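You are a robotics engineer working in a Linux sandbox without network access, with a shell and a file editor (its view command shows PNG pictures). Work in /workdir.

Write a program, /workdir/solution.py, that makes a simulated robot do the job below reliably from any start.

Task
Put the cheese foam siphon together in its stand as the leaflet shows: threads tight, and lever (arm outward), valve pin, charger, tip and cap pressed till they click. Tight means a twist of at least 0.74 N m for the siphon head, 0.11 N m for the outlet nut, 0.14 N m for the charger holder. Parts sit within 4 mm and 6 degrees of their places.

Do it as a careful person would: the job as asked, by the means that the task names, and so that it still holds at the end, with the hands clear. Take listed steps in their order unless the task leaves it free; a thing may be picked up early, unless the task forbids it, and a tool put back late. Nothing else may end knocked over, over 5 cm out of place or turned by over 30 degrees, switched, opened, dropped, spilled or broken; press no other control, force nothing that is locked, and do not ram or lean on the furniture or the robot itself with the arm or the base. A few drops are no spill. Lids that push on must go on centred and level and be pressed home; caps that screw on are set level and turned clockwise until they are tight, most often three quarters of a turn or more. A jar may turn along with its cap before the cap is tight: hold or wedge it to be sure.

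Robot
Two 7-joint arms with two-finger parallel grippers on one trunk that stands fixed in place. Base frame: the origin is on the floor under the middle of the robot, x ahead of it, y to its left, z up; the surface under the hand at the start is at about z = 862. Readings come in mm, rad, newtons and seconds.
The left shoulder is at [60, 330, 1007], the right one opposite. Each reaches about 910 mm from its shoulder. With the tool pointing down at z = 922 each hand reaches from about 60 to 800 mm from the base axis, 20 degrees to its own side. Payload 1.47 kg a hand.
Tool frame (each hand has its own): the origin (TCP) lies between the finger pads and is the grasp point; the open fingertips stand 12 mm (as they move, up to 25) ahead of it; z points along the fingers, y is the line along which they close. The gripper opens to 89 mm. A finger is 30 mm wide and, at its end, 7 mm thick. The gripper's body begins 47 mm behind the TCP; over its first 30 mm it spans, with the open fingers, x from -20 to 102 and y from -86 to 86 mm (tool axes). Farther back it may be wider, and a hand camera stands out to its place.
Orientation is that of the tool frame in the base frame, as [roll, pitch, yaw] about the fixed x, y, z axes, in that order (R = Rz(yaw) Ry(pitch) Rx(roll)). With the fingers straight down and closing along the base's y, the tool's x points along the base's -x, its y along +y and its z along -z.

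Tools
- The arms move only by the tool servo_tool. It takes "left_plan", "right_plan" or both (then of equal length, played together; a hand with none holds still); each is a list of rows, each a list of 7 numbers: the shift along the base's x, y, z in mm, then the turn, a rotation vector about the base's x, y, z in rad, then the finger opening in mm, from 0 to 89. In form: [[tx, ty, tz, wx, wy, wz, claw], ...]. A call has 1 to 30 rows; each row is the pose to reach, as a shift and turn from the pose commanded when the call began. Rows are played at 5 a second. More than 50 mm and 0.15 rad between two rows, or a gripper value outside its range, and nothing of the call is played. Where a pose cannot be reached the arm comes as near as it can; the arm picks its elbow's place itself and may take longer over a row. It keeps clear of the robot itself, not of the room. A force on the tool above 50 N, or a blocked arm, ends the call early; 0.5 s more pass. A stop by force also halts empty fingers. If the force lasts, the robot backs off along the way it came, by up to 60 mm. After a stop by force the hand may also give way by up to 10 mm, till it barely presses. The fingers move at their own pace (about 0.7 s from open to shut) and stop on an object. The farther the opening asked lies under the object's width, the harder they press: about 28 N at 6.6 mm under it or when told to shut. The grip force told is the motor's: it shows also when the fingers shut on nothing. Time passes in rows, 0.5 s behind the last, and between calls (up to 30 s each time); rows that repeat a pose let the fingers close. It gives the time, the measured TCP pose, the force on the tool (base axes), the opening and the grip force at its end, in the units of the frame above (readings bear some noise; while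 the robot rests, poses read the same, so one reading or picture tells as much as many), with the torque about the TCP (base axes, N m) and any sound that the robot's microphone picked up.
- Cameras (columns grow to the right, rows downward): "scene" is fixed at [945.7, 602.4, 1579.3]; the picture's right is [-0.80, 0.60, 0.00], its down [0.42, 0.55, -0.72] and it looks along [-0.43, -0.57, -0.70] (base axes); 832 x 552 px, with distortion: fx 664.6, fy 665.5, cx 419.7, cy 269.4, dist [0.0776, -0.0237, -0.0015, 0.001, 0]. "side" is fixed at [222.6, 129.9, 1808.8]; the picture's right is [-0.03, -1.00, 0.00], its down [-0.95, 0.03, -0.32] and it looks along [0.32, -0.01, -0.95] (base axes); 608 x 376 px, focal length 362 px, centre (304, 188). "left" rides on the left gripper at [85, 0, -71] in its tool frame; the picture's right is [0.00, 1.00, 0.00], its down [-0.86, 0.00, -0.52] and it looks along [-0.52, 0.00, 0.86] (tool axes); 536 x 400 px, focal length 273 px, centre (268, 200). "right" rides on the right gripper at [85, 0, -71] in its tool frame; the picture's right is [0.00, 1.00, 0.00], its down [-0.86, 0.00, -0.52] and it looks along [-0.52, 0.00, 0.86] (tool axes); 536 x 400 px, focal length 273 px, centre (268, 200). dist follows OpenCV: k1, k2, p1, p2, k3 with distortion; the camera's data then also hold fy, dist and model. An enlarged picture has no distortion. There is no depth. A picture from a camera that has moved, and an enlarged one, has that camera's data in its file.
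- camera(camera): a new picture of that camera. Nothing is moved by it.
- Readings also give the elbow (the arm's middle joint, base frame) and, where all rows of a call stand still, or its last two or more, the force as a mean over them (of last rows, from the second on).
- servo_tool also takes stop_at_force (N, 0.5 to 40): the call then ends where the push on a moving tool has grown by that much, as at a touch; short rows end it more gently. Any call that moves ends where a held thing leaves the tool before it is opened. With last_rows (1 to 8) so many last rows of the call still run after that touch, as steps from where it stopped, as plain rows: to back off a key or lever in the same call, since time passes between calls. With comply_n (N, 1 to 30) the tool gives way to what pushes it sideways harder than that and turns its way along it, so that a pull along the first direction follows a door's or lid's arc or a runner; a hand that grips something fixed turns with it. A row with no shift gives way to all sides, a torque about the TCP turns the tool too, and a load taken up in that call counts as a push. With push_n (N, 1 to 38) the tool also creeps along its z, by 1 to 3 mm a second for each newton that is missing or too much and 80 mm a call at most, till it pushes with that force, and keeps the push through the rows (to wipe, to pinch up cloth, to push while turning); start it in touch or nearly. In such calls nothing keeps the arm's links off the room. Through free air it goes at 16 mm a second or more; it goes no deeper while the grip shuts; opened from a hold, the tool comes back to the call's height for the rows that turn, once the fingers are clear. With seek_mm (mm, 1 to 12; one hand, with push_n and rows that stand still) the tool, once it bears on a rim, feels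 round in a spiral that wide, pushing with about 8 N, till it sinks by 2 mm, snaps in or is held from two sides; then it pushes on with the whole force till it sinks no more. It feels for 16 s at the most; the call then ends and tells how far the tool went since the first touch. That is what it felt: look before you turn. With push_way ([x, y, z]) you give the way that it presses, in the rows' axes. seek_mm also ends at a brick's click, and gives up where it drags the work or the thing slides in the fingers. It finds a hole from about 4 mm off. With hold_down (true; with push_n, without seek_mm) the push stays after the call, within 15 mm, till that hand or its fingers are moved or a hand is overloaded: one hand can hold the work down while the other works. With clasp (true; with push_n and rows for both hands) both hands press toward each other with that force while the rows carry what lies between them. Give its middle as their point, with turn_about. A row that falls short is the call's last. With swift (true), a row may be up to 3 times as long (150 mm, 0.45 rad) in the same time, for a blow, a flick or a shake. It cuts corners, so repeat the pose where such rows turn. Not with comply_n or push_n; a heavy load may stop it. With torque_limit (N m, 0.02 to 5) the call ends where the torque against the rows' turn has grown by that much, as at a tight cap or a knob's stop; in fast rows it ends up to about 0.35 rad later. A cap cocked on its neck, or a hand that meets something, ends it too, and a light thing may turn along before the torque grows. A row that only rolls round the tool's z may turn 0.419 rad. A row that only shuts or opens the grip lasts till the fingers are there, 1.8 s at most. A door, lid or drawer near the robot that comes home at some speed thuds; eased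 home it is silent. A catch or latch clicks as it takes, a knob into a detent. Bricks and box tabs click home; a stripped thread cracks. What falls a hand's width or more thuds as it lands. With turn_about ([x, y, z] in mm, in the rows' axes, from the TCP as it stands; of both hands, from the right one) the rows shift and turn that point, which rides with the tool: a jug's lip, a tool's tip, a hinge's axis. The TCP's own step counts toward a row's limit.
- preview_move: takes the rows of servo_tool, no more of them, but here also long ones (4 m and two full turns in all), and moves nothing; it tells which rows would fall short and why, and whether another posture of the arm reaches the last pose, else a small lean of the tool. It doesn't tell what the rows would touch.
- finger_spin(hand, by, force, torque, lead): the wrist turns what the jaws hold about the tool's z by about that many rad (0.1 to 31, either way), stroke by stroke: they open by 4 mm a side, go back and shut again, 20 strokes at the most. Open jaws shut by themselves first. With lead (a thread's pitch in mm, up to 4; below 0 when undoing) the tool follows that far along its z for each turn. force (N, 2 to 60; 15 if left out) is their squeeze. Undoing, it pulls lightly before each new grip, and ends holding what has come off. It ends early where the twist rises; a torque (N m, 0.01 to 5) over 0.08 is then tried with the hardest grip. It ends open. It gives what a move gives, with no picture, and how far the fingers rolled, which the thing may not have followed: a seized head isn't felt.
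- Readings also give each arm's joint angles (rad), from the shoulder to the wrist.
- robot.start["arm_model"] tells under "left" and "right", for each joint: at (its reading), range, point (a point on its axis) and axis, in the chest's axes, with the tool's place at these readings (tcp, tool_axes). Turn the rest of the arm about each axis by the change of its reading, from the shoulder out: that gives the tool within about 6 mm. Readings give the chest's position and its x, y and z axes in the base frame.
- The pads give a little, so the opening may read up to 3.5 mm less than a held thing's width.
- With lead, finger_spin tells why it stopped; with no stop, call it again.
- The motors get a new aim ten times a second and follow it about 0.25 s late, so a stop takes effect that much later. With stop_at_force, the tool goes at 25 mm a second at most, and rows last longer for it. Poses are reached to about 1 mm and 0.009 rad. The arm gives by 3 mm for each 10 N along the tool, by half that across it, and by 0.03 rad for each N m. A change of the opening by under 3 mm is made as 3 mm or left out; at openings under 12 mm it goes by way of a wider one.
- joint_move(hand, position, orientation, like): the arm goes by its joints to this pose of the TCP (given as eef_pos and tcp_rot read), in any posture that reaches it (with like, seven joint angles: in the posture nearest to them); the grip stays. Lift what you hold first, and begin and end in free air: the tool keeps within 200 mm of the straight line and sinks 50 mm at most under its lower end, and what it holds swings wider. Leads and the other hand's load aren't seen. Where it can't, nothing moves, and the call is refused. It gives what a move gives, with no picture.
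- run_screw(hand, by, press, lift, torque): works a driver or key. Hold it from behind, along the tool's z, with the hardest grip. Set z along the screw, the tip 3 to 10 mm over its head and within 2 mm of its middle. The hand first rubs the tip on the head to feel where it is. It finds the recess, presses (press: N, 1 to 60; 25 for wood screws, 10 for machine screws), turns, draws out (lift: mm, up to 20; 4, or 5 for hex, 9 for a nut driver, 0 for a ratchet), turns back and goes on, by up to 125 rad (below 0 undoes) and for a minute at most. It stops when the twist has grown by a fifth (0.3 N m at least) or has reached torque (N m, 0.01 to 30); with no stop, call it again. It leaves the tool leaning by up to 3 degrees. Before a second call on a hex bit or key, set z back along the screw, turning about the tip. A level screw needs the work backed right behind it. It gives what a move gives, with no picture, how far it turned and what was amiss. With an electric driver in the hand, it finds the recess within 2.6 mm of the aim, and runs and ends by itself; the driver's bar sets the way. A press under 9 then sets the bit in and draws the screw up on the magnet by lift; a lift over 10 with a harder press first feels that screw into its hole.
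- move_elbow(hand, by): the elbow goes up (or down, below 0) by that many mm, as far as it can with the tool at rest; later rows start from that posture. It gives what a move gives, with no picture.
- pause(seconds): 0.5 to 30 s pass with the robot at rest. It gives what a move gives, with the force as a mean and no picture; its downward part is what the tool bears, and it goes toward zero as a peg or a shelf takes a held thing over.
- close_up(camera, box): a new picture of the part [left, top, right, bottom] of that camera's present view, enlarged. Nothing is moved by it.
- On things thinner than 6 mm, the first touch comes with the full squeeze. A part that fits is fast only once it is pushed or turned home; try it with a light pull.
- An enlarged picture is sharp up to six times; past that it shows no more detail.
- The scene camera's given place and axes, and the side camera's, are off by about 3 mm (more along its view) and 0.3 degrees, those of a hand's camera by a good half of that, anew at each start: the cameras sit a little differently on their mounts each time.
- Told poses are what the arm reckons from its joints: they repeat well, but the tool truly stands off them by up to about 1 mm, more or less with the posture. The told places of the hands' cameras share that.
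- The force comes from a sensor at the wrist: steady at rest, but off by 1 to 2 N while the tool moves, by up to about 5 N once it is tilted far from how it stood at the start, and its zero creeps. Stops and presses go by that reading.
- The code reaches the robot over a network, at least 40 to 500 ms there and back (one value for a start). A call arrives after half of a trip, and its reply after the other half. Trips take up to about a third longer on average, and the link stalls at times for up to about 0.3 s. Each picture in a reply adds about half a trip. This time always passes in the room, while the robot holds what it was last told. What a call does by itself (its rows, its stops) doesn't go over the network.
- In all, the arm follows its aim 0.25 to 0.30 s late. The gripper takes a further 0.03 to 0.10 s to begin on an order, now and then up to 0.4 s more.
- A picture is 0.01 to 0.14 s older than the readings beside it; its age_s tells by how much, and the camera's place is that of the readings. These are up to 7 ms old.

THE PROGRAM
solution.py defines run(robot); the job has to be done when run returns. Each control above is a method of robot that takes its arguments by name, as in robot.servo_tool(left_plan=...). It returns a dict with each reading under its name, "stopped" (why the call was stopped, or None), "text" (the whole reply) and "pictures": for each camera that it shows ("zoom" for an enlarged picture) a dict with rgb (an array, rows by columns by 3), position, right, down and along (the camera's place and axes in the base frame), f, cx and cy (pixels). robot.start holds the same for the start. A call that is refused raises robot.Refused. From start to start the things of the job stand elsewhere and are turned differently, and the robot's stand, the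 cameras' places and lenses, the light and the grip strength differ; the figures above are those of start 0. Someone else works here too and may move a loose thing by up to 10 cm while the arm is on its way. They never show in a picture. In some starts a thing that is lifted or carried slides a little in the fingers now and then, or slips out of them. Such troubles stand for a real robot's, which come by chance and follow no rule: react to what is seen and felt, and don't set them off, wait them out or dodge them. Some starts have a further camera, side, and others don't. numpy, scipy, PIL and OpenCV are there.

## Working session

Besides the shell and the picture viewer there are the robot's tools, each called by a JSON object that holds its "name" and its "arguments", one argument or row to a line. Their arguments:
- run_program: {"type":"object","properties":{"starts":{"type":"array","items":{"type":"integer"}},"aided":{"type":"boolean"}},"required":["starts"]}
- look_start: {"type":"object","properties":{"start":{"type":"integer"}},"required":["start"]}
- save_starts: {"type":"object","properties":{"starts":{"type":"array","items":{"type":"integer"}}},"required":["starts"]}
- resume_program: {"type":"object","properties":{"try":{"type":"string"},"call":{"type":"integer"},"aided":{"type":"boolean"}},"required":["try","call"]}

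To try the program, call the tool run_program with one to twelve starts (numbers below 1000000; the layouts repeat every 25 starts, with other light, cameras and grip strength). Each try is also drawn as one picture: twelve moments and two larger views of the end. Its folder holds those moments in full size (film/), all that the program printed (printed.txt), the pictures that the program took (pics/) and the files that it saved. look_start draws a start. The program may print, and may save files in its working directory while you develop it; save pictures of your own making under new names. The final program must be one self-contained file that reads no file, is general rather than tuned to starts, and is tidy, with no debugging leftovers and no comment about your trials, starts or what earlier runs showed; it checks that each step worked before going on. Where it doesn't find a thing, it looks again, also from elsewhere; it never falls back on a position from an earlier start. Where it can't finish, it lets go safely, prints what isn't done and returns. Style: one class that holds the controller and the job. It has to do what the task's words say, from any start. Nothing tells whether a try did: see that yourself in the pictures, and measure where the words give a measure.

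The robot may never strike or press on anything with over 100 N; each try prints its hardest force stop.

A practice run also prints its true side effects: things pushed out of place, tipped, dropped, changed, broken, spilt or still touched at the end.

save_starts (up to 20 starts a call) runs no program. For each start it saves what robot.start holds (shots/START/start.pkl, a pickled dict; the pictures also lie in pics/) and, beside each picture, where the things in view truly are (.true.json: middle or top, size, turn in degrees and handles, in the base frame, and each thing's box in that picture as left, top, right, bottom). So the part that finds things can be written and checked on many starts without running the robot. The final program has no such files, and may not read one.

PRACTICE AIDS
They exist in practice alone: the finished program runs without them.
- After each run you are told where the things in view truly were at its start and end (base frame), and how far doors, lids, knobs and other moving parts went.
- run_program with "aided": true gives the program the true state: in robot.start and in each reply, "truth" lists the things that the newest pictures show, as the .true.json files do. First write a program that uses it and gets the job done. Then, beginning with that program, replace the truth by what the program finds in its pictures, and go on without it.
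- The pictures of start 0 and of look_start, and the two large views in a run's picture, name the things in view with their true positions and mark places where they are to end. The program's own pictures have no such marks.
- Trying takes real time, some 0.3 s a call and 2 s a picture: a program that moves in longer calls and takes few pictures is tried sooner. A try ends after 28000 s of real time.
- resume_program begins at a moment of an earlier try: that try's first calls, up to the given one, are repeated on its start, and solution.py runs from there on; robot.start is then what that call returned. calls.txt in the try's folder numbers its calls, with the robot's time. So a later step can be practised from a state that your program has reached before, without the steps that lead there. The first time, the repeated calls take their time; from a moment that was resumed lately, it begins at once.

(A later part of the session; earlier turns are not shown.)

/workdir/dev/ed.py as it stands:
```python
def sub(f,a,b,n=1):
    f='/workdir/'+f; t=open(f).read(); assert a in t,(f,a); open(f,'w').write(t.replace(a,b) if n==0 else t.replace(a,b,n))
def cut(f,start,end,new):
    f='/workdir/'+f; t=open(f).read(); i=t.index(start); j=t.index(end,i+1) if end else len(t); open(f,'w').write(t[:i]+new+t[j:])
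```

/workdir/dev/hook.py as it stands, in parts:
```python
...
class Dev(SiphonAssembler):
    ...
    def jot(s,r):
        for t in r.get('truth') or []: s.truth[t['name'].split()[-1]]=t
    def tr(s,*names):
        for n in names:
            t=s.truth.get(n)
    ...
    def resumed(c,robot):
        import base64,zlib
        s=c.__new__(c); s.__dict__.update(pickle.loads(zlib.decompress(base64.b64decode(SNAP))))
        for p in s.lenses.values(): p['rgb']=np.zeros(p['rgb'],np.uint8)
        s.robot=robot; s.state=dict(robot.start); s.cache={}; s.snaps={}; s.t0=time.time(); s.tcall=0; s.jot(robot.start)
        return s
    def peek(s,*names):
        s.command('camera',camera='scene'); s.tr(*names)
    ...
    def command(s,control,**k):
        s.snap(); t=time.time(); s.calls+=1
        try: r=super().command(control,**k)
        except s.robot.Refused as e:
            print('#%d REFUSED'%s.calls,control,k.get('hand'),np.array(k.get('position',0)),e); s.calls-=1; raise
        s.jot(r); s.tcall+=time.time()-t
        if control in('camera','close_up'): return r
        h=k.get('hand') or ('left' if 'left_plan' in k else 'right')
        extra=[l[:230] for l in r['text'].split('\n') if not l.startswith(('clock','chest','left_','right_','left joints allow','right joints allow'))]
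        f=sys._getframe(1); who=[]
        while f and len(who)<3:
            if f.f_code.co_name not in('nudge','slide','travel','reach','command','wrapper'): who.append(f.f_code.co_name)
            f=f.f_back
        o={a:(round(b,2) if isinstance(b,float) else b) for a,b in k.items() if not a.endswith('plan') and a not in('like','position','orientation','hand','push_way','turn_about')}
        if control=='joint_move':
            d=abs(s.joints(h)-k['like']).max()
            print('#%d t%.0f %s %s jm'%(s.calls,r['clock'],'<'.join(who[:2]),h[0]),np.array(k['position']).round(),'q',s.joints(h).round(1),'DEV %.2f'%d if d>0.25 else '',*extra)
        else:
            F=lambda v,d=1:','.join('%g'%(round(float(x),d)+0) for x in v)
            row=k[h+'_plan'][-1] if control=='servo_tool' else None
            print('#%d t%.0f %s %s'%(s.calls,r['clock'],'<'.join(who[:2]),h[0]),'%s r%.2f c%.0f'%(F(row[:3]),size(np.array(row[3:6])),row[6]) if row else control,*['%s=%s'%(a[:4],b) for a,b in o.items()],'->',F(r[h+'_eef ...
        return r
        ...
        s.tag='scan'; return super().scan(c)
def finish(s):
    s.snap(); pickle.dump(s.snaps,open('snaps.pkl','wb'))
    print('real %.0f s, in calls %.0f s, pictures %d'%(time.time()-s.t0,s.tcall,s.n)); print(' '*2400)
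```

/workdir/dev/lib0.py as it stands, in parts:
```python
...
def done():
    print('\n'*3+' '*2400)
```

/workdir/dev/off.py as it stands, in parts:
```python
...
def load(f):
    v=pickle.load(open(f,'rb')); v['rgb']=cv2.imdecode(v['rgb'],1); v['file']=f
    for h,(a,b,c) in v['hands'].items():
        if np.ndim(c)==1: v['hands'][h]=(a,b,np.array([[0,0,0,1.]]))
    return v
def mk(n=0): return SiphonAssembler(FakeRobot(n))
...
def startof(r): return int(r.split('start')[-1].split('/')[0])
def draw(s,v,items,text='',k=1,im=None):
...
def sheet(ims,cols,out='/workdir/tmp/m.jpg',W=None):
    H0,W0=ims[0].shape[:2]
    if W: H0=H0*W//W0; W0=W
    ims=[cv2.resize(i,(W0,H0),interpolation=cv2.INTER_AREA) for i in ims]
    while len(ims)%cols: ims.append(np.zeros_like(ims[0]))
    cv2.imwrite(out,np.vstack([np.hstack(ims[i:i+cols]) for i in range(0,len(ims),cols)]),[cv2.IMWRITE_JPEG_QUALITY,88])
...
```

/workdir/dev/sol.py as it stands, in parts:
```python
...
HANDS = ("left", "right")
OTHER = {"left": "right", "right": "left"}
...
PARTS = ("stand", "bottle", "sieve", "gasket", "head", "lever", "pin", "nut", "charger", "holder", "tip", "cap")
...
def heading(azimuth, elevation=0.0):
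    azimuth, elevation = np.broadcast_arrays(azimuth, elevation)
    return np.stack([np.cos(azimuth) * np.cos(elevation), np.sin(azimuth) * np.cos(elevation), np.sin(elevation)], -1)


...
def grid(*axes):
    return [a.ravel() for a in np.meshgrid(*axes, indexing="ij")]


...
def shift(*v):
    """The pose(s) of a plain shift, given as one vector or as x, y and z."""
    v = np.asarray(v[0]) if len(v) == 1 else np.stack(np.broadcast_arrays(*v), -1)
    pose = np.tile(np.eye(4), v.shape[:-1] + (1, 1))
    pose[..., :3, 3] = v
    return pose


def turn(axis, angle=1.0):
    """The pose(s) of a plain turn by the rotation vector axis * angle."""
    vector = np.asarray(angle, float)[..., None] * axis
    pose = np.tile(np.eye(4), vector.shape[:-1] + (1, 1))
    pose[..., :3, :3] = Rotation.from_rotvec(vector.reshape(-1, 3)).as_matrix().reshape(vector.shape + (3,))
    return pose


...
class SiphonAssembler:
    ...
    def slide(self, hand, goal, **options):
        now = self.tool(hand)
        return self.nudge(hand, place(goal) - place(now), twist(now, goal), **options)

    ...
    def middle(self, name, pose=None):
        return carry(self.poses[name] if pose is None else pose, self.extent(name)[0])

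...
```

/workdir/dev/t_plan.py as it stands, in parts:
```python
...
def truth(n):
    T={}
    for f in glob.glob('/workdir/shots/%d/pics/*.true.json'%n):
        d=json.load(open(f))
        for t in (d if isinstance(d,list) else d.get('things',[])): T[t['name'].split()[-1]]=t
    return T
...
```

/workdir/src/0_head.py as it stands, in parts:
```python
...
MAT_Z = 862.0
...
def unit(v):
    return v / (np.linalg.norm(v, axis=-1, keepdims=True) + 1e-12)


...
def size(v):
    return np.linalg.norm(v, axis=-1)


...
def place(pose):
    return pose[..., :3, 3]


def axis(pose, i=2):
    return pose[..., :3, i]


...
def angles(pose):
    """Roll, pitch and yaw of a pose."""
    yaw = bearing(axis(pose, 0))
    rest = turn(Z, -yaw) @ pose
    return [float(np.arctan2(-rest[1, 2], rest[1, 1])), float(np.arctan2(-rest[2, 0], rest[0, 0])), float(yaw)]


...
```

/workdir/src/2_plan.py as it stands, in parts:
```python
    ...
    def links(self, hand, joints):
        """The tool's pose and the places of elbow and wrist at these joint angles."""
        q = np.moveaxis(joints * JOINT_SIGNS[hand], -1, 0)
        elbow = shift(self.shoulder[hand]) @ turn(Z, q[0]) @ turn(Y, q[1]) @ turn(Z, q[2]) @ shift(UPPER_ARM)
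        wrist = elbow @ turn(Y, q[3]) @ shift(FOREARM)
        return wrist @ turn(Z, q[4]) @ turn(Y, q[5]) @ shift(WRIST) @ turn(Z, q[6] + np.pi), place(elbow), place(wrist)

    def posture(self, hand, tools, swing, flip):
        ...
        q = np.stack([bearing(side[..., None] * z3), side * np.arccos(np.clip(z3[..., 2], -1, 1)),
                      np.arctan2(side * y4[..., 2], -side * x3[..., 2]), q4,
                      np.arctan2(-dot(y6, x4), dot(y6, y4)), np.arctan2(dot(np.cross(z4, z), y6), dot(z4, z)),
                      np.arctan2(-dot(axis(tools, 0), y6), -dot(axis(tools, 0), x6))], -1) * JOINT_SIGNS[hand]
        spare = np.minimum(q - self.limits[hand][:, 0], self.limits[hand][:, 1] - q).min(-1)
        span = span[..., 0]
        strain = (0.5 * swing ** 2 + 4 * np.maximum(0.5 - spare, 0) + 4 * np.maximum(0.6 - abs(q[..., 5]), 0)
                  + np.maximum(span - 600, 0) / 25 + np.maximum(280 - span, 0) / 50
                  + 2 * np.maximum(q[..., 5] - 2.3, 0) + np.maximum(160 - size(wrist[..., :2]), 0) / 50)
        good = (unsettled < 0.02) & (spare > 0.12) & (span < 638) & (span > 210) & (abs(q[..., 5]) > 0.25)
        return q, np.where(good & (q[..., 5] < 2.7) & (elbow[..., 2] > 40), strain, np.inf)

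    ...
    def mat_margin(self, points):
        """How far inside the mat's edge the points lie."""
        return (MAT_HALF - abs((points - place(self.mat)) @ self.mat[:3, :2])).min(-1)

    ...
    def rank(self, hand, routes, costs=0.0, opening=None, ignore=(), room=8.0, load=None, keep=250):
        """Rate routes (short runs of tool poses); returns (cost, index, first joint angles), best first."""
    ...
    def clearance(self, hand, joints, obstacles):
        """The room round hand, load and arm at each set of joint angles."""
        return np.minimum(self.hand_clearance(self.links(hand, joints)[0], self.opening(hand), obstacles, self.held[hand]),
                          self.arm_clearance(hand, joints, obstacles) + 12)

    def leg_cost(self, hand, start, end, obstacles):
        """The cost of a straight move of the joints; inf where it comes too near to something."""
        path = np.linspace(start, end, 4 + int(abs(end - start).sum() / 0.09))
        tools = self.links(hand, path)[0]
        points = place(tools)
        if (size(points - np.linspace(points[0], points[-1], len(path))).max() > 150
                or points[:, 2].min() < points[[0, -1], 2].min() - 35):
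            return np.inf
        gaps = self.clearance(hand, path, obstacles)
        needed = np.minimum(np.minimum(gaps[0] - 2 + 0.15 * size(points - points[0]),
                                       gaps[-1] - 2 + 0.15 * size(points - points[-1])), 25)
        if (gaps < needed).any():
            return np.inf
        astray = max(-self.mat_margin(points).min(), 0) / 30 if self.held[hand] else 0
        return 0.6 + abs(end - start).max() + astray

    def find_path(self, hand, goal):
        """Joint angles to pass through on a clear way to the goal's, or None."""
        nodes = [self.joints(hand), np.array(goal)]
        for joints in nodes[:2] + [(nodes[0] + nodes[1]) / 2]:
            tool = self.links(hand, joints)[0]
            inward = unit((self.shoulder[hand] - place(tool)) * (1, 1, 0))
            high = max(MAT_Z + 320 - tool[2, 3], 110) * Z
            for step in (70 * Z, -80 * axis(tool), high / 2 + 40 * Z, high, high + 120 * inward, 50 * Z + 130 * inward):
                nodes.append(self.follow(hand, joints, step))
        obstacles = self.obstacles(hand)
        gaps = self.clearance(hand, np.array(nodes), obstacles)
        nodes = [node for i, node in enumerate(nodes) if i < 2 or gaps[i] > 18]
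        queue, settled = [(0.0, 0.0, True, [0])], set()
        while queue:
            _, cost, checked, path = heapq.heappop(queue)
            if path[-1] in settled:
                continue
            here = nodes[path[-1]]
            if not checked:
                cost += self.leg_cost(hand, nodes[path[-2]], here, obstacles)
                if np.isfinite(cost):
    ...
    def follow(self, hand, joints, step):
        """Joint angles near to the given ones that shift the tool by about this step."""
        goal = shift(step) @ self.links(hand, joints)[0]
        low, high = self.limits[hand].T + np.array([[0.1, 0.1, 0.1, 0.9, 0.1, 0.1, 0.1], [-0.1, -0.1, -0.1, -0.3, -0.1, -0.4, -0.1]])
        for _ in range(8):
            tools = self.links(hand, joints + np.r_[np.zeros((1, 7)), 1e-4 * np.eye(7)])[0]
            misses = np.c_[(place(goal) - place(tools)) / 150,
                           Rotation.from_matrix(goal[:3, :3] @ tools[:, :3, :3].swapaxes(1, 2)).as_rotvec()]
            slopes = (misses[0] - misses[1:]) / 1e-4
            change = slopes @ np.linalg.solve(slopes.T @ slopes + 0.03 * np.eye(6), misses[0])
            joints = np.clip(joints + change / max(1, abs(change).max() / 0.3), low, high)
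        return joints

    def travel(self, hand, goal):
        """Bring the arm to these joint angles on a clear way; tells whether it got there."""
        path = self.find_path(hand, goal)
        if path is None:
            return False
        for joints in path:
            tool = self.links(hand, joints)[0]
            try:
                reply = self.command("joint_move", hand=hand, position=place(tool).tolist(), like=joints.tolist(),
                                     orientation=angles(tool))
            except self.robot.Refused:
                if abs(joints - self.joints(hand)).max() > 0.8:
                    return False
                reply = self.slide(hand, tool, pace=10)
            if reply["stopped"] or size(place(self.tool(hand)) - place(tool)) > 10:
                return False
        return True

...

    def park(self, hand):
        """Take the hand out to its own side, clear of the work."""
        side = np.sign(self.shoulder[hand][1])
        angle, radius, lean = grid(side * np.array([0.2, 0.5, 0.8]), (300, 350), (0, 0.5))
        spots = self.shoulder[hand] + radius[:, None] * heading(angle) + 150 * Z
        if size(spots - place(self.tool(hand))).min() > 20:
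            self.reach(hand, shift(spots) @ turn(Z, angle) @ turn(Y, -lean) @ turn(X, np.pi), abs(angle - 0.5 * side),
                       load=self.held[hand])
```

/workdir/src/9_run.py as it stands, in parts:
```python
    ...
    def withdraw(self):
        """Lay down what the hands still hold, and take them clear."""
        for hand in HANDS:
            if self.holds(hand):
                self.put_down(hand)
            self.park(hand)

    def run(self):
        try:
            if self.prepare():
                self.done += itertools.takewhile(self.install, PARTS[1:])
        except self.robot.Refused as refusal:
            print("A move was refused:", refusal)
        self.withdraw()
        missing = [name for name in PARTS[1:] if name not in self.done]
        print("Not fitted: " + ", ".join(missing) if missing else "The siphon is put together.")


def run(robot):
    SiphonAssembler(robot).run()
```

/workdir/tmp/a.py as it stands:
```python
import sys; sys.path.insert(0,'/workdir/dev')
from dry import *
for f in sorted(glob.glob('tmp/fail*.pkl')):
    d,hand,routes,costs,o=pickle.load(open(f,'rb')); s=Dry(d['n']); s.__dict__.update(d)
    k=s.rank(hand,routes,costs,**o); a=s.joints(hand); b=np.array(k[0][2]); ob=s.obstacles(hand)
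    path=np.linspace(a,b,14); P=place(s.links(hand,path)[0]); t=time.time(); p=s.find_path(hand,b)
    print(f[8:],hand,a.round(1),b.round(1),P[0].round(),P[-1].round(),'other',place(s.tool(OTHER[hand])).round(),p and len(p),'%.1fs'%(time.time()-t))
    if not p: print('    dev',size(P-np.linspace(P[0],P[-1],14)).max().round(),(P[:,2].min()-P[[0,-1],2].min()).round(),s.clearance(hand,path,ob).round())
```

```bash
cd /workdir; python3 - <<'E'
import sys; sys.path.insert(0,'dev')
from ed import *
cut('src/2_plan.py','    def leg_cost(','        queue, settled =','''    def leg_cost(self, hand, start, end, obstacles):
        """The cost of a straight move of the joints; inf where it comes too near to something."""
        path = np.linspace(start, end, 4 + int(abs(end - start).sum() / 0.09))
        points = place(self.links(hand, path)[0])
        gaps = self.clearance(hand, path, obstacles)
        needed = np.minimum(np.minimum(gaps[0] - 2 + 0.15 * size(points - points[0]),
                                       gaps[-1] - 2 + 0.15 * size(points - points[-1])), 22)
        if (gaps < needed).any() or points[:, 0].min() < min(150, *points[[0, -1], 0]) - 1:
            return np.inf
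        astray = max(-self.mat_margin(points).min(), 0) / (30 if self.held[hand] else 1000)
        return 0.6 + abs(end - start).max() + astray

    def detours(self, hand, start, goal, extra):
        """Joint angles that a way from start to goal may pass through: the obvious ones and so many random ones."""
        nodes, random = [], np.random.default_rng(extra)
        for joints in (start, goal, (start + goal) / 2):
            tool = self.links(hand, joints)[0]
            inward = unit((self.shoulder[hand] - place(tool)) * (1, 1, 0))
            high = max(MAT_Z + 320 - tool[2, 3], 110) * Z
            steps = [70 * Z, -80 * axis(tool), high / 2 + 40 * Z, high, high + 120 * inward, 50 * Z + 130 * inward]
            steps += list(random.normal(40 * Z, 80, (extra // 4, 3)))
            nodes += [self.follow(hand, joints, step) for step in steps]
        for one, two in random.choice(nodes, (extra, 2)):
            mixed = one + random.random(7) * (two - one) + random.normal(0, 0.3, 7)
            nodes.append(np.clip(mixed, *(self.limits[hand] + JOINT_SPARE).T))
        return nodes

    def find_path(self, hand, goal, extra):
        """Joint angles to pass through on a clear way to the goal's, or None."""
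        nodes = [self.joints(hand), goal] + self.detours(hand, self.joints(hand), goal, extra)
        obstacles = self.obstacles(hand)
        gaps = self.clearance(hand, np.array(nodes), obstacles)
        nodes = [node for i, node in enumerate(nodes) if i < 2 or gaps[i] > 18]
''')
sub('src/2_plan.py','''        low, high = self.limits[hand].T + np.array([[0.1, 0.1, 0.1, 0.9, 0.1, 0.1, 0.1], [-0.1, -0.1, -0.1, -0.3, -0.1, -0.4, -0.1]])
''','''        low, high = (self.limits[hand] + JOINT_SPARE).T
''')
sub('src/0_head.py','\nMAT_Z =','JOINT_SPARE = np.array([(0.1, -0.1), (0.1, -0.1), (0.1, -0.1), (0.9, -0.3), (0.1, -0.1), (0.1, -0.4), (0.1, -0.1)])\n\nMAT_Z =')
cut('src/2_plan.py','    def travel(','    def park(','''    def swing(self, hand, joints):
        """Move the joints straight to these angles, in parts where the tool's way bends much; tells if they got there."""
        path = np.linspace(self.joints(hand), joints, 13)
        tools = self.links(hand, path)[0]
        points = place(tools)
        if (size(points - np.linspace(points[0], points[-1], len(path))).max() > 150
                or points[:, 2].min() < points[[0, -1], 2].min() - 35):
            return self.swing(hand, path[6]) and self.swing(hand, joints)
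        try:
            reply = self.command("joint_move", hand=hand, position=points[-1].tolist(), like=joints.tolist(),
                                 orientation=angles(tools[-1]))
        except self.robot.Refused:
            if abs(joints - path[0]).max() > 0.8:
                return False
            reply = self.slide(hand, tools[-1], pace=10)
        return not reply["stopped"] and size(place(self.tool(hand)) - points[-1]) < 10

    def reach(self, hand, routes, costs=0.0, **options):
        """Go on a clear way to the first pose of the best route that can be reached; returns its index, or None."""
        ranked = self.rank(hand, routes, costs, **options)
        for choice, extra in ((0, 0), (2, 0), (0, 40), (6, 0), (1, 44), (15, 48), (40, 52), (90, 56), (0, 100)):
            if choice < len(ranked):
                path = self.find_path(hand, np.array(ranked[choice][2]), extra)
                if path and all(self.swing(hand, joints) for joints in path):
                    return ranked[choice][1]
        return None

''')
sub('dev/hook.py',"'travel',","'swing','<genexpr>',")
E
dev/mk; sed -i 's/p=s.find_path(hand,b)/p=s.find_path(hand,b,40)/' tmp/a.py; python3 tmp/a.py | grep -v dev | awk '{print $1,$(NF-1),$NF}'; rm tmp/fail*; dev/dryall 4 8 11 18
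```

```text
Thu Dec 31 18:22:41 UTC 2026
11_observe.pkl 3 5.8s
18_observe.pkl 2 3.8s
18_park.pkl None 2.4s
18_steady.pkl 3 3.2s
4_crown.pkl 4 0.6s
4_park.pkl None 0.9s
8_pick.pkl 2 0.3s
8 ~sta r0.8/-15 [494. 100.] ....| lev -inf/0! ~lev l5.2/90! .......calls 416 67s
4 ~pin l2.9/90 ...........calls 407 127s
11 ~tip r2.0/90 ~sta r0.2/0 [340. -82.] ....| lev r3.1/-90 ......calls 429 87s
18 ~cap l1.2/0 ~sta l0.1/0 [428.   2.] ....| lev -inf/0! ~lev r7.3/45 .....<park l n84 c[25. 40.]> .<park l n84 c[34. 40.]> .calls 418 120s
```

```bash
cd /workdir; python3 - <<'E'
import sys; sys.path.insert(0,'dev')
from ed import *
sub('src/2_plan.py','''np.maximum(160 - size(wrist[..., :2]), 0) / 50)''','''np.maximum(160 - size(wrist[..., :2]), 0) / 50
                  + np.maximum(-np.sign(self.shoulder[hand][1]) * wrist[..., 1] - wrist[..., 0] - 30, 0) / 80)''')
cut('src/2_plan.py','    def park(',None,'''    def park(self, hand, insist=True):
        """Take the hand out to its own side, clear of the work; if need be, the other hand makes way for it."""
        side = np.sign(self.shoulder[hand][1])
        angle, radius, lean = grid(side * np.array([0.2, 0.5, 0.8]), (300, 350), (0, 0.5))
        spots = self.shoulder[hand] + radius[:, None] * heading(angle) + 150 * Z
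        if size(spots - place(self.tool(hand))).min() < 20:
            return
        tools = shift(spots) @ turn(Z, angle) @ turn(Y, -lean) @ turn(X, np.pi)
        if self.reach(hand, tools, abs(angle - 0.5 * side), load=self.held[hand]) is None and insist:
            self.park(OTHER[hand], False)
            self.park(hand, False)
''')
sub('dev/hook.py','''        for t in r.get('truth') or []: s.truth[t['name'].split()[-1]]=t''','''        for t in r.get('truth') or []:
            n=t['name'].split()[-1]; o=s.truth.get(n); s.truth[n]=t
            if o and n in getattr(s,'poses',{}) and size(np.subtract(o['centre'],t['centre']))>6 and size(s.middle(n)-t['centre'])>7: print('   MOVED',n,o['centre'],t['centre'],'tilt',t['tilt'],'call',s.calls)''')
sub('dev/hook.py','''def finish(s):''','''for _m in 'install relay put_down fetch pick line_up lower set_in screw press sits hunt calibrate turn_siphon find_siphon plan_pick steady crown'.split():
    def wrapper(s,*a,_m=_m):
        if _m in('install','relay'): print('=====' if _m=='install' else '~~~~~',a[0],'call',s.calls,'real %.0f'%(time.time()-s.t0))
        n=a[0] if a and isinstance(a[0],str) else ''
        if n in HANDS and s.held[n]: n=s.held[n][0]
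        r=getattr(SiphonAssembler,_m)(s,*a)
        if _m!='plan_pick' or sys._getframe(1).f_code.co_name!='put_down': print('  >',_m,n,r,'FAILED' if not r else '',s.mount_error[n] if _m=='calibrate' else '')
        if _m in('lower','sits','press','put_down'): s.peek(n)
        return r
    setattr(Dev,_m,wrapper)
def finish(s):''')
open('dev/e7.py','w').write('''def run(robot):
    s=Dev.resumed(robot) if 'SNAP' in globals() else Dev(robot)
    try:
        if s.done:
            s.done+=itertools.takewhile(s.install,PARTS[len(s.done):]); s.withdraw(); print(s.done)
        else: s.run()
        s.peek(*PARTS)
    except Exception: traceback.print_exc(file=sys.stdout)
    finish(s)
''')
sub('src/9_run.py','''                self.done += itertools.takewhile(self.install, PARTS[1:])''','''                self.done.extend(itertools.takewhile(self.install, PARTS[1:]))''')
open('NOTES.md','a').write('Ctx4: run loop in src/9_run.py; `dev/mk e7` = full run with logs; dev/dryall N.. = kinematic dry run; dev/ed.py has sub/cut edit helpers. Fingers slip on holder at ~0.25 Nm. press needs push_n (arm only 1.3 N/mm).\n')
E
dev/dryall 18 4; dev/mk e7
```

```text
18 ~cap r1.3/0 ~sta r0.2/0 [428.   2.] ....| lev -inf/0! ~lev r8.0/45 .....| tip r5.5/90 .calls 419 67s
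4 ~pin r3.1/-90 ...........calls 385 81s
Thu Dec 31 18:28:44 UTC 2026
```

{"name": "run_program", "arguments": {
  "starts": [26,29,34,35],
  "aided": true
}}

```text
start 26: the program ran to its end; ended at 540 s after 379 calls; force stops 0; side effects: siphon gasket is still touched; picture: runs/017_start26/film.png
truly, at the start (base frame, mm): siphon stand middle [523.0, -28.0, 881.0], turned -135.0 degrees; siphon bottle middle [590.0, -129.0, 934.0], turned 140.0 degrees; neck sieve middle [671.0, 19.0, 871.0], turned -21.0 degrees; head gasket middle [570.0, 215.0, 867.0], turned 143.0 degrees; siphon head middle [754.0, 66.0, 884.0], turned 24.0 degrees; siphon lever middle [253.0, -174.0, 868.0], turned 90.0 degrees; brass valve pin middle [310.0, -59.0, 866.0], turned 68.0 degrees; outlet nut middle [449.0, 38.0, 873.0], turned 1.0 degrees; gas charger middle [638.0, -57.0, 871.0], turned 71.0 degrees; charger holder middle [308.0, -282.0, 875.0], turned 134.0 degrees; foam tip middle [329.0, -119.0, 871.0], turned -144.0 degrees; tip cap middle [385.0, 50.0, 871.0], turned 79.0 degrees; small drying block middle [441.0, -228.0, 878.0], turned -135.0 degrees; leaflet middle [704.0, -309.0, 983.0], turned -141.0 degrees
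truly, at the end (base frame, mm): siphon stand middle [393.0, -133.0, 881.0], turned -133.0 degrees; siphon bottle middle [393.0, -133.0, 942.0], turned 118.0 degrees; neck sieve middle [393.0, -133.0, 1010.0], turned -71.0 degrees; head gasket middle [370.0, -500.0, 1131.0], turned 4.0 degrees; siphon head middle [754.0, 66.0, 884.0], turned 24.0 degrees; siphon lever middle [253.0, -174.0, 868.0], turned 90.0 degrees; brass valve pin middle [310.0, -59.0, 866.0], turned 68.0 degrees; outlet nut middle [449.0, 38.0, 873.0], turned 1.0 degrees; gas charger middle [638.0, -57.0, 871.0], turned 71.0 degrees; charger holder middle [308.0, -282.0, 875.0], turned 134.0 degrees; foam tip middle [311.0, -121.0, 871.0], turned 177.0 degrees; tip cap middle [385.0, 50.0, 871.0], turned 79.0 degrees; small drying block middle [441.0, -228.0, 878.0], turned -135.0 degrees; leaflet middle [704.0, -309.0, 983.0], turned -141.0 degrees
h cap [385.0, 50.0, 871.0] yaw 79.0 tilt 0 [862.0, 880.0]
real 827 s, in calls 729 s, pictures 141

start 29: the program ran to its end; ended at 391 s after 231 calls; force stops 0; side effects: none; picture: runs/017_start29/film.png
truly, at the start (base frame, mm): siphon stand middle [390.0, -50.0, 881.0], turned -90.0 degrees; siphon bottle middle [277.0, 100.0, 934.0], turned 89.0 degrees; neck sieve middle [425.0, 180.0, 871.0], turned 136.0 degrees; head gasket middle [367.0, 109.0, 867.0], turned 169.0 degrees; siphon head middle [257.0, 7.0, 884.0], turned 109.0 degrees; siphon lever middle [520.0, 52.0, 868.0], turned -67.0 degrees; brass valve pin middle [310.0, -23.0, 866.0], turned 170.0 degrees; outlet nut middle [256.0, -269.0, 873.0], turned 179.0 degrees; gas charger middle [513.0, -82.0, 871.0], turned -152.0 degrees; charger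 holder middle [296.0, -110.0, 875.0], turned 92.0 degrees; foam tip middle [543.0, -188.0, 871.0], turned -111.0 degrees; tip cap middle [373.0, -188.0, 871.0], turned 40.0 degrees; small drying block middle [473.0, -250.0, 878.0], turned -90.0 degrees
truly, at the end (base frame, mm): siphon stand middle [390.0, -50.0, 881.0], turned -90.0 degrees; siphon bottle middle [391.0, -51.0, 942.0], turned 74.0 degrees; neck sieve middle [391.0, -50.0, 1010.0], turned 91.0 degrees; head gasket middle [707.0, 123.0, 858.0], turned 17.0 degrees; siphon head middle [257.0, 7.0, 884.0], turned 109.0 degrees; siphon lever middle [520.0, 52.0, 868.0], turned -67.0 degrees; brass valve pin middle [310.0, -23.0, 866.0], turned 170.0 degrees; outlet nut middle [256.0, -269.0, 873.0], turned 179.0 degrees; gas charger middle [513.0, -82.0, 871.0], turned -152.0 degrees; charger holder middle [296.0, -110.0, 875.0], turned 92.0 degrees; foam tip middle [543.0, -188.0, 871.0], turned -111.0 degrees; tip cap middle [373.0, -188.0, 871.0], turned 40.0 degrees; small drying block middle [473.0, -250.0, 878.0], turned -90.0 degrees
 cap [373.0, -188.0, 871.0] yaw 40.0 tilt 0 [862.0, 880.0]
real 575 s, in calls 481 s, pictures 71

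start 34: the program ran to its end; ended at 502 s after 370 calls; force stops 0; side effects: none; picture: runs/017_start34/film.png
truly, at the start (base frame, mm): siphon stand middle [603.0, -80.0, 881.0], turned 37.0 degrees; siphon bottle middle [671.0, -176.0, 934.0], turned 137.0 degrees; neck sieve middle [538.0, 12.0, 871.0], turned -112.0 degrees; head gasket middle [797.0, 8.0, 867.0], turned -166.0 degrees; siphon head middle [721.0, 164.0, 884.0], turned -44.0 degrees; siphon lever middle [449.0, -268.0, 868.0], turned -54.0 degrees; brass valve pin middle [368.0, -106.0, 866.0], turned 159.0 degrees; outlet nut middle [477.0, -51.0, 873.0], turned 45.0 degrees; gas charger middle [508.0, -159.0, 871.0], turned 177.0 degrees; charger holder middle [613.0, 83.0, 875.0], turned -79.0 degrees; foam tip middle [782.0, -108.0, 871.0], turned 80.0 degrees; tip cap middle [369.0, -198.0, 871.0], turned -32.0 degrees; small drying block middle [547.0, -264.0, 878.0], turned -135.0 degrees
truly, at the end (base frame, mm): siphon stand middle [477.0, -58.0, 881.0], turned 57.0 degrees; siphon bottle middle [477.0, -58.0, 942.0], turned 157.0 degrees; neck sieve middle [478.0, -58.0, 1010.0], turned -125.0 degrees; head gasket middle [884.0, -133.0, 863.0], turned -114.0 degrees; siphon head middle [540.0, 46.0, 884.0], turned -90.0 degrees; siphon lever middle [449.0, -268.0, 868.0], turned -54.0 degrees; brass valve pin middle [368.0, -106.0, 866.0], turned 159.0 degrees; outlet nut middle [321.0, -153.0, 873.0], turned 90.0 degrees; gas charger middle [509.0, -174.0, 871.0], turned -102.0 degrees; charger holder middle [633.0, 132.0, 875.0], turned 31.0 degrees; foam tip middle [413.0, -160.0, 871.0], turned 30.0 degrees; tip cap middle [369.0, -198.0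, 871.0], turned -32.0 degrees; small drying block middle [547.0, -264.0, 878.0], turned -135.0 degrees
ap [369.0, -198.0, 871.0] yaw -32.0 tilt 0 [862.0, 880.0]
real 736 s, in calls 615 s, pictures 101

start 35: the program ran to its end; ended at 405 s after 305 calls; force stops 2, the hardest at 65 N; side effects: siphon gasket on the floor; picture: runs/017_start35/film.png
truly, at the start (base frame, mm): siphon stand middle [517.0, 92.0, 881.0], turned -167.0 degrees; siphon bottle middle [485.0, 235.0, 934.0], turned -145.0 degrees; neck sieve middle [493.0, 366.0, 871.0], turned 92.0 degrees; head gasket middle [406.0, -26.0, 867.0], turned 19.0 degrees; siphon head middle [587.0, 298.0, 884.0], turned 101.0 degrees; siphon lever middle [627.0, 72.0, 868.0], turned 152.0 degrees; brass valve pin middle [496.0, -17.0, 866.0], turned -142.0 degrees; outlet nut middle [401.0, 141.0, 873.0], turned 65.0 degrees; gas charger middle [652.0, 220.0, 871.0], turned 141.0 degrees; charger holder middle [489.0, -83.0, 875.0], turned 3.0 degrees; foam tip middle [414.0, -172.0, 871.0], turned -139.0 degrees; tip cap middle [382.0, 250.0, 871.0], turned 14.0 degrees; small drying block middle [623.0, -100.0, 878.0], turned -90.0 degrees
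truly, at the end (base frame, mm): siphon stand middle [519.0, 93.0, 881.0], turned -169.0 degrees; siphon bottle middle [518.0, 94.0, 942.0], turned -166.0 degrees; neck sieve middle [517.0, 94.0, 1010.0], turned 52.0 degrees; head gasket middle [386.0, -178.0, 22.0], turned 61.0 degrees; siphon head middle [587.0, 298.0, 884.0], turned 101.0 degrees; siphon lever middle [627.0, 72.0, 868.0], turned 152.0 degrees; brass valve pin middle [496.0, -17.0, 866.0], turned -142.0 degrees; outlet nut middle [401.0, 141.0, 873.0], turned 65.0 degrees; gas charger middle [652.0, 220.0, 871.0], turned 141.0 degrees; charger holder middle [489.0, -83.0, 875.0], turned 3.0 degrees; foam tip middle [414.0, -172.0, 871.0], turned -139.0 degrees; tip cap middle [382.0, 250.0, 871.0], turned 14.0 degrees
 cap [382.0, 250.0, 871.0] yaw 14.0 tilt 0 [862.0, 880.0]
real 683 s, in calls 566 s, pictures 100
```

```bash
cd /workdir; for r in 29 35; do echo "######## $r"; sed -n '/===== gasket/,$p' runs/017_start$r/printed.txt | tr -s ' ' | sed 's/ q \[.*\]//; s/stopped in row/STOP/' | cut -c1-190 | head -24; done
```

```text
######## 29
===== gasket call 117 real 327
 > plan_pick gasket (np.float64(0.5226127246345984), 'left', np.int64(2696), 16) 
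#118 t231 park<pick r jm [ 367. -498. 1157.] 
#119 t232 pick<fetch l 0,0,0 r0.00 c59 -> 367.2,497.8,1157.6 F -0.2,-0.2,0.6 M 0.04,-0.04,0 w58.4 g0 (1s)
#120 t235 pick<fetch l jm [365. 107. 944.] 
 seen gasket v43 worth 0.73 score 0.73 shown 1.00 [366.6 107.5 867.6] err [-0.4 -1.5 0.6] tilt 0/0
#122 t237 pick<fetch l 0.8,1.1,-30.4 r0.01 c59 -> 366,108.8,913.5 F -0.3,0,0.5 M 0,-0.05,0 w58.8 g0 (1s)
 seen gasket v44 worth 0.70 score 0.70 shown 1.00 [366.5 107.4 867.6] err [-0.5 -1.6 0.6] tilt 0/0
#124 t238 pick<fetch l 0.2,-1.2,-4.9 r0.00 c59 -> 365.9,107,908.4 F 0,0.1,0.7 M -0.01,-0.01,0 w58.4 g0 (1s)
#125 t240 pick<fetch l 0.3,0.6,-16.8 r0.01 c59 stop=6 -> 366.9,107.3,891.3 F -0.1,-0.2,0.6 M 0.04,-0.01,-0.01 w58.4 g0 (2s)
#126 t241 pick<fetch l -0.7,0.3,-2.7 r0.00 c59 stop=5 -> 365.9,107.9,889.4 F 0,-0.1,0.6 M 0.02,-0.01,0 w58.4 g0 (2s)
#127 t243 pick<fetch l 0,0,0 r0.00 c28 -> 366.1,107.7,890.1 F -0.3,0.2,3 M -0.04,0,0 w29.2 g4 (2s)
#128 t245 pick<fetch l 0,0,60 r0.00 c28 -> 365.6,108,948.9 F -0.2,-0.2,0.4 M 0.03,-0.03,0 w29.2 g4 (3s)
 > pick gasket True 
 > fetch gasket left 
#129 t247 line_up<set_in l jm [ 391. 26. 1093.] 
#130 t248 line_up<set_in l jm [ 390. -51. 1087.] 
#131 t250 steer<line_up l 0.2,0.2,-27.6 r0.00 c28 -> 390.2,-51,1060.6 F -0.1,-0.2,0.7 M 0.03,-0.02,0.01 w29.2 g4 (3s)
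#133 t254 observe<gather r jm [ 409. -151. 992.] 
#135 t258 observe<gather r jm [ 494. -202. 1071.] 
#136 t260 observe<gather r jm [ 533. -165. 1129.] 
#137 t262 observe<gather r jm [ 491. -120. 1096.] 
 measure gasket [45, 46, 47] score 0.17 part moved [0. 0. 0.] [0. 0. 0.] siphon moved [ 0.71 -0.53 -0.07] [-0.] offset [ 0.65 -0.38 -18.99] [ 0. -0. 0.] err [ 0.1 -0.5 -0.7] tilt 0/0 err [-0
#139 t264 steer<line_up l 0.6,-0.4,-10 r0.00 c28 -> 391.1,-51.2,1050.2 F 0,-0.2,0.6 M 0.03,-0.01,0 w29.2 g4 (3s)
######## 35
===== gasket call 127 real 271
 > plan_pick gasket (np.float64(0.42392457368931924), 'left', np.int64(2695), 16) 
#128 t190 park<pick r jm [ 367. -498. 1157.] 
#129 t191 pick<fetch l 0,0,0 r0.00 c59 -> 367.4,497.8,1157.1 F -0.3,0.1,0.4 M -0.01,-0.04,0.01 w58.9 g0 (1s)
#130 t194 pick<fetch l jm [ 406. -28. 1103.] 
#131 t195 pick<fetch l jm [406. -28. 944.] 
 seen gasket v51 worth 0.83 score 0.83 shown 1.00 [405.5 -26.9 867.8] err [-0.5 -0.9 0.8] tilt 0/0
#133 t196 pick<fetch l -0.7,1.7,-30.1 r0.00 c59 -> 406,-26.9,913 F -0.3,-0.1,0.6 M 0.01,-0.05,0.02 w58.9 g0 (1s)
 seen gasket v52 worth 0.82 score 0.82 shown 1.00 [405.4 -27. 867.5] err [-0.6 -1. 0.5] tilt 0/0
#135 t198 pick<fetch l -0.8,0.2,-4.4 r0.01 c59 -> 404.5,-25.6,909.2 F -0.5,0,0.4 M 0,-0.07,0.01 w58.9 g0 (1s)
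#136 t199 pick<fetch l 0.7,-1.1,-17.6 r0.01 c59 stop=6 -> 405.6,-27.1,891.4 F -0.5,0.1,0.6 M -0.02,-0.08,0.01 w58.9 g0 (2s)
#137 t200 pick<fetch l -0.4,0.4,-2.8 r0.00 c59 stop=5 -> 405.4,-26.7,888.8 F -0.3,-0.1,0.6 M 0.02,-0.04,0.01 w58.9 g0 (1s)
#138 t202 pick<fetch l 0,0,0 r0.00 c28 -> 405.7,-27.4,889.4 F -0.1,-0.2,1.9 M -0.02,-0.05,0.01 w29.3 g4 (2s)
#139 t203 pick<fetch l 0,0,60 r0.00 c28 -> 405.5,-26.4,948.8 F -0.3,0.1,0.3 M -0.02,-0.04,0 w29.6 g4 (3s)
 > pick gasket True 
 > fetch gasket left 
#140 t204 line_up<set_in l jm [ 405. -26. 1029.] 
#141 t206 line_up<set_in l jm [ 518. 91. 1088.] 
#142 t208 steer<line_up l 1.1,1.1,-27.6 r0.00 c28 -> 517.7,90.9,1059.7 F -0.2,0.2,0.5 M -0.02,-0.03,0.01 w29.6 g4 (2s)
#144 t211 observe<gather r jm [ 455. 5. 1010.] 
#146 t214 observe<gather r jm [444. -39. 952.] 
#147 t216 observe<gather r jm [ 444. 14. 1137.] 
#148 t218 observe<gather r jm [ 444. 14. 1011.] 
 measure gasket [53, 54, 55] score 0.23 part moved [0. 0. 0.] [0. 0. 0.] siphon moved [-0.11 0.25 -0.58] [-0.] offset [ -0.52 0.22 -18.89] [-0. 0. 0.] err [-0.4 0.4 -0.5] tilt 0/0 err [-0.9 
```

```bash
cd /workdir; for r in 29 35; do echo "######## $r"; sed -n '/===== gasket/,$p' runs/017_start$r/printed.txt | tr -s ' ' | sed 's/ q \[.*\]//; s/stopped in row/STOP/' | grep -v 'observe<\|pick<\|^ *$\|NOT seen' | cut -c1-170 | sed -n '14,42p' | grep -v 'truth [^g]'; done; cat > dev/show.py <<'E'
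"""show.py RUN ids.. : views with the believed poses drawn"""
import sys; sys.path.insert(0,'/workdir/dev')
from off import *
ims=[]; run=None
for a in sys.argv[1:]:
    if '_start' in a: run=a; s=mk(startof(run)); continue
    v=load(glob.glob('/workdir/runs/%s/v%03d_*'%(run,int(a)))[0]); s.mat=v['mat']
    things={**v['poses'],**{l[0]:v['hands'][h][0]@l[1] for h,l in v['held'].items() if l}}
    ims.append(draw(s,v,[] if os.environ.get('RAW') else [(n,p,(0,255,0)) for n,p in things.items() if n!='leaflet'],run[-2:]+v['file'].split('/')[-1]))
sheet(ims,int(os.environ.get('C',3)),W=int(os.environ.get('W',450)))
E
python3 dev/show.py 017_start29 45 46 47 017_start35 53 54 55
```

```text
######## 29
#140 t266 line_up<set_in l jm [ 391. -52. 1087.] 
#141 t267 steer<line_up l -0.4,0.4,-27.5 r0.00 c28 -> 390.2,-51.8,1059.9 F 0.1,0,0.7 M 0,0,0 w29.2 g4 (2s)
 measure gasket [48, 49, 50] score 0.24 part moved [0. 0. 0.] [0. 0. 0.] siphon moved [-0.25 -0.27 0.05] [0.] offset [ -0. -0.44 -18.43] [ 0. -0. 0.] err [-0.5 0.3 -0.2] 
#153 t292 steer<line_up l 0,-0.5,-9.4 r0.00 c28 -> 390.5,-52,1050.4 F 0,0,0.6 M 0,-0.01,0 w29.2 g4 (3s)
 > line_up gasket False FAILED 
#154 t295 put_down<set_in l jm [ 400. 76. 1074.] 
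#155 t298 put_down<set_in l jm [365. 191. 940.] 
#156 t300 put_down<set_in l 0.3,-0.5,-42.1 r0.00 c28 stop=4 -> 365.2,190.5,897.7 F -0.1,0.1,0.7 M -0.01,-0.02,0 w29.2 g4 (4s)
#157 t303 put_down<set_in l -0.2,0.2,-10.6 r0.00 c28 stop=3 -> 365.3,190.6,889.9 F 0,0,0.9 M 0,-0.03,0 w29.2 g4 (3s) STOP 8 (left hand): touch
#158 t304 let_go<put_down l 0,0,0 r0.00 c40 -> 365.3,190.6,889.8 F 0,0,0.5 M 0.01,-0.01,0 w40.4 g1 (2s)
 MOVED gasket [366.0, 190.0, 867.0] [366.0, 191.0, 912.0] tilt 0 call 159
#159 t306 let_go<put_down l -0.1,0.1,45 r0.00 c40 -> 365.4,191,935 F 0.3,0,0.4 M 0,0.02,0 w40.4 g0 (2s)
 > put_down gasket True 
 truth gasket [365.0, 191.0, 912.0] yaw 178.0 tilt 0 [907.0, 917.0]
 MOVED gasket [365.0, 191.0, 912.0] [373.0, 126.0, 1119.0] tilt 27 call 161
#161 t309 overlook<hunt l jm [ 364. 132. 1140.] 
#166 t313 overlook<hunt r jm [ 402. -266. 1139.] 
 MOVED gasket [374.0, 126.0, 1114.0] [529.0, 212.0, 884.0] tilt 43 call 169
 MOVED gasket [529.0, 212.0, 884.0] [729.0, 149.0, 870.0] tilt 69 call 170
 MOVED gasket [729.0, 149.0, 870.0] [707.0, 123.0, 858.0] tilt 0 call 171
 seen stand v60 worth 0.62 score 0.73 shown 0.51 [ 113.4 -408.1 901.8] err [-276.6 -358.1 20.8] tilt 116/0
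 > hunt True 
 > find_siphon None FAILED 
 > set_in gasket False FAILED 
 > plan_pick gasket (np.float64(1.9827782858070473), 'right', np.int64(2030), 16) 
#179 t337 park<pick l jm [ 367. 498. 1157.] 
 > pick gasket False FAILED 
#187 t346 overlook<hunt l jm [ 363. 295. 1218.] 
#188 t348 overlook<hunt l jm [ 316. 134. 1140.] 
######## 35
#151 t222 line_up<set_in l jm [ 518. 91. 1087.] 
#152 t223 steer<line_up l 0.2,0,-28.6 r0.01 c28 -> 517.7,90.9,1058.2 F -0.3,0,0.4 M 0,-0.04,0.01 w29.6 g4 (2s)
 measure gasket [56, 57, 58] score 0.19 part moved [-0.36 0.34 0.92] [-0.01 -0.03 0. ] siphon moved [-0.01 0.34 -0.54] [-0.] offset [ -0.07 -0.08 -18.75] [ 0.01 0.03 -0. 
#161 t234 steer<line_up l 0.8,-0.4,-9.8 r0.04 c28 -> 519,90.6,1048.2 F -0.5,0.1,0.4 M -0.01,-0.07,0.01 w29.6 g4 (3s)
 > line_up gasket False FAILED 
#162 t238 put_down<set_in l jm [ 360. 96. 1043.] 
#163 REFUSED joint_move left [387.13 -40.38 938.43] it found no way there; nothing moved
#163 t242 put_down<set_in l 26.4,-136,-104.2 r0.29 c28 -> 396.2,-36.8,954.6 F 0.5,17.8,22.2 M -1.45,-1.52,0.75 w29.6 g4 (7s)
#164 REFUSED joint_move left [ 314.86 52.43 1182. ] it found no way there; nothing moved
#164 t249 put_down<set_in l -81.3,89.2,227.4 r0.00 c28 -> 305.5,48.7,1166.8 F 0,0.2,0.4 M -0.02,0,0.01 w29.6 g4 (11s)
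#165 REFUSED joint_move left [387.13 -40.38 938.43] it found no way there; nothing moved
#165 t255 put_down<set_in l 81.6,-89.1,-228.4 r0.01 c28 -> 393.1,-41.5,950.9 F 0.8,5.9,18.1 M -0.49,-1.07,0.39 w29.3 g4 (10s)
#166 REFUSED joint_move left [ 313.11 48.05 1182. ] it found no way there; nothing moved
#166 t259 put_down<set_in l -80,89.6,231.1 r0.00 c28 -> 352.5,-0.9,1012.3 F 2,1.1,2 M -0.11,-0.07,0.14 w29.6 g3 (7s) stops so far: 1, the hardest at 57 N STOP 13 (left ha
#167 REFUSED joint_move left [ 353.23 -1.54 1182. ] it found no way there; nothing moved
#167 t266 put_down<set_in l 0.7,-0.6,169.7 r0.00 c28 -> 353.2,-1.4,1179.9 F -0.2,0.2,0.3 M -0.03,-0.04,0.01 w29.6 g3 (7s) stops so far: 1, the hardest at 57 N
#168 t268 put_down<set_in l jm [ 207. 61. 1064.] stops so far: 1, the hardest at 57 N
#169 REFUSED joint_move left [387.13 -40.38 938.43] it found no way there; nothing moved
#169 REFUSED joint_move left [387.13 -40.38 938.43] it found no way there; nothing moved
 > put_down gasket False FAILED 
 truth gasket [207.0, 73.0, 1046.0] yaw 29.0 tilt 32 [1026.0, 1066.0]
#170 t271 overlook<hunt l jm [ 506. 231. 1139.] stops so far: 1, the hardest at 57 N
#175 t275 overlook<hunt r jm [ 534. -124. 1138.] stops so far: 1, the hardest at 57 N
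 seen stand v69 worth 0.50 score 0.50 shown 0.65 [244.4 370.3 912.5] err [-272.6 278.3 31.5] tilt 67/0
 > hunt True 
 > find_siphon None FAILED 
#189 t293 line_up<set_in l jm [ 246. 353. 1128.] stops so far: 1, the hardest at 57 N
#190 t295 steer<line_up l 0.7,1,-27.9 r0.01 c28 -> 247.1,353.1,1100.2 F 0,0,0.7 M 0,-0.01,0.01 w29.3 g3 (3s) stops so far: 1, the hardest at 57 N
 MOVED sieve [518.0, 92.0, 1010.0] [524.0, 85.0, 1024.0] tilt 39 call 195
```

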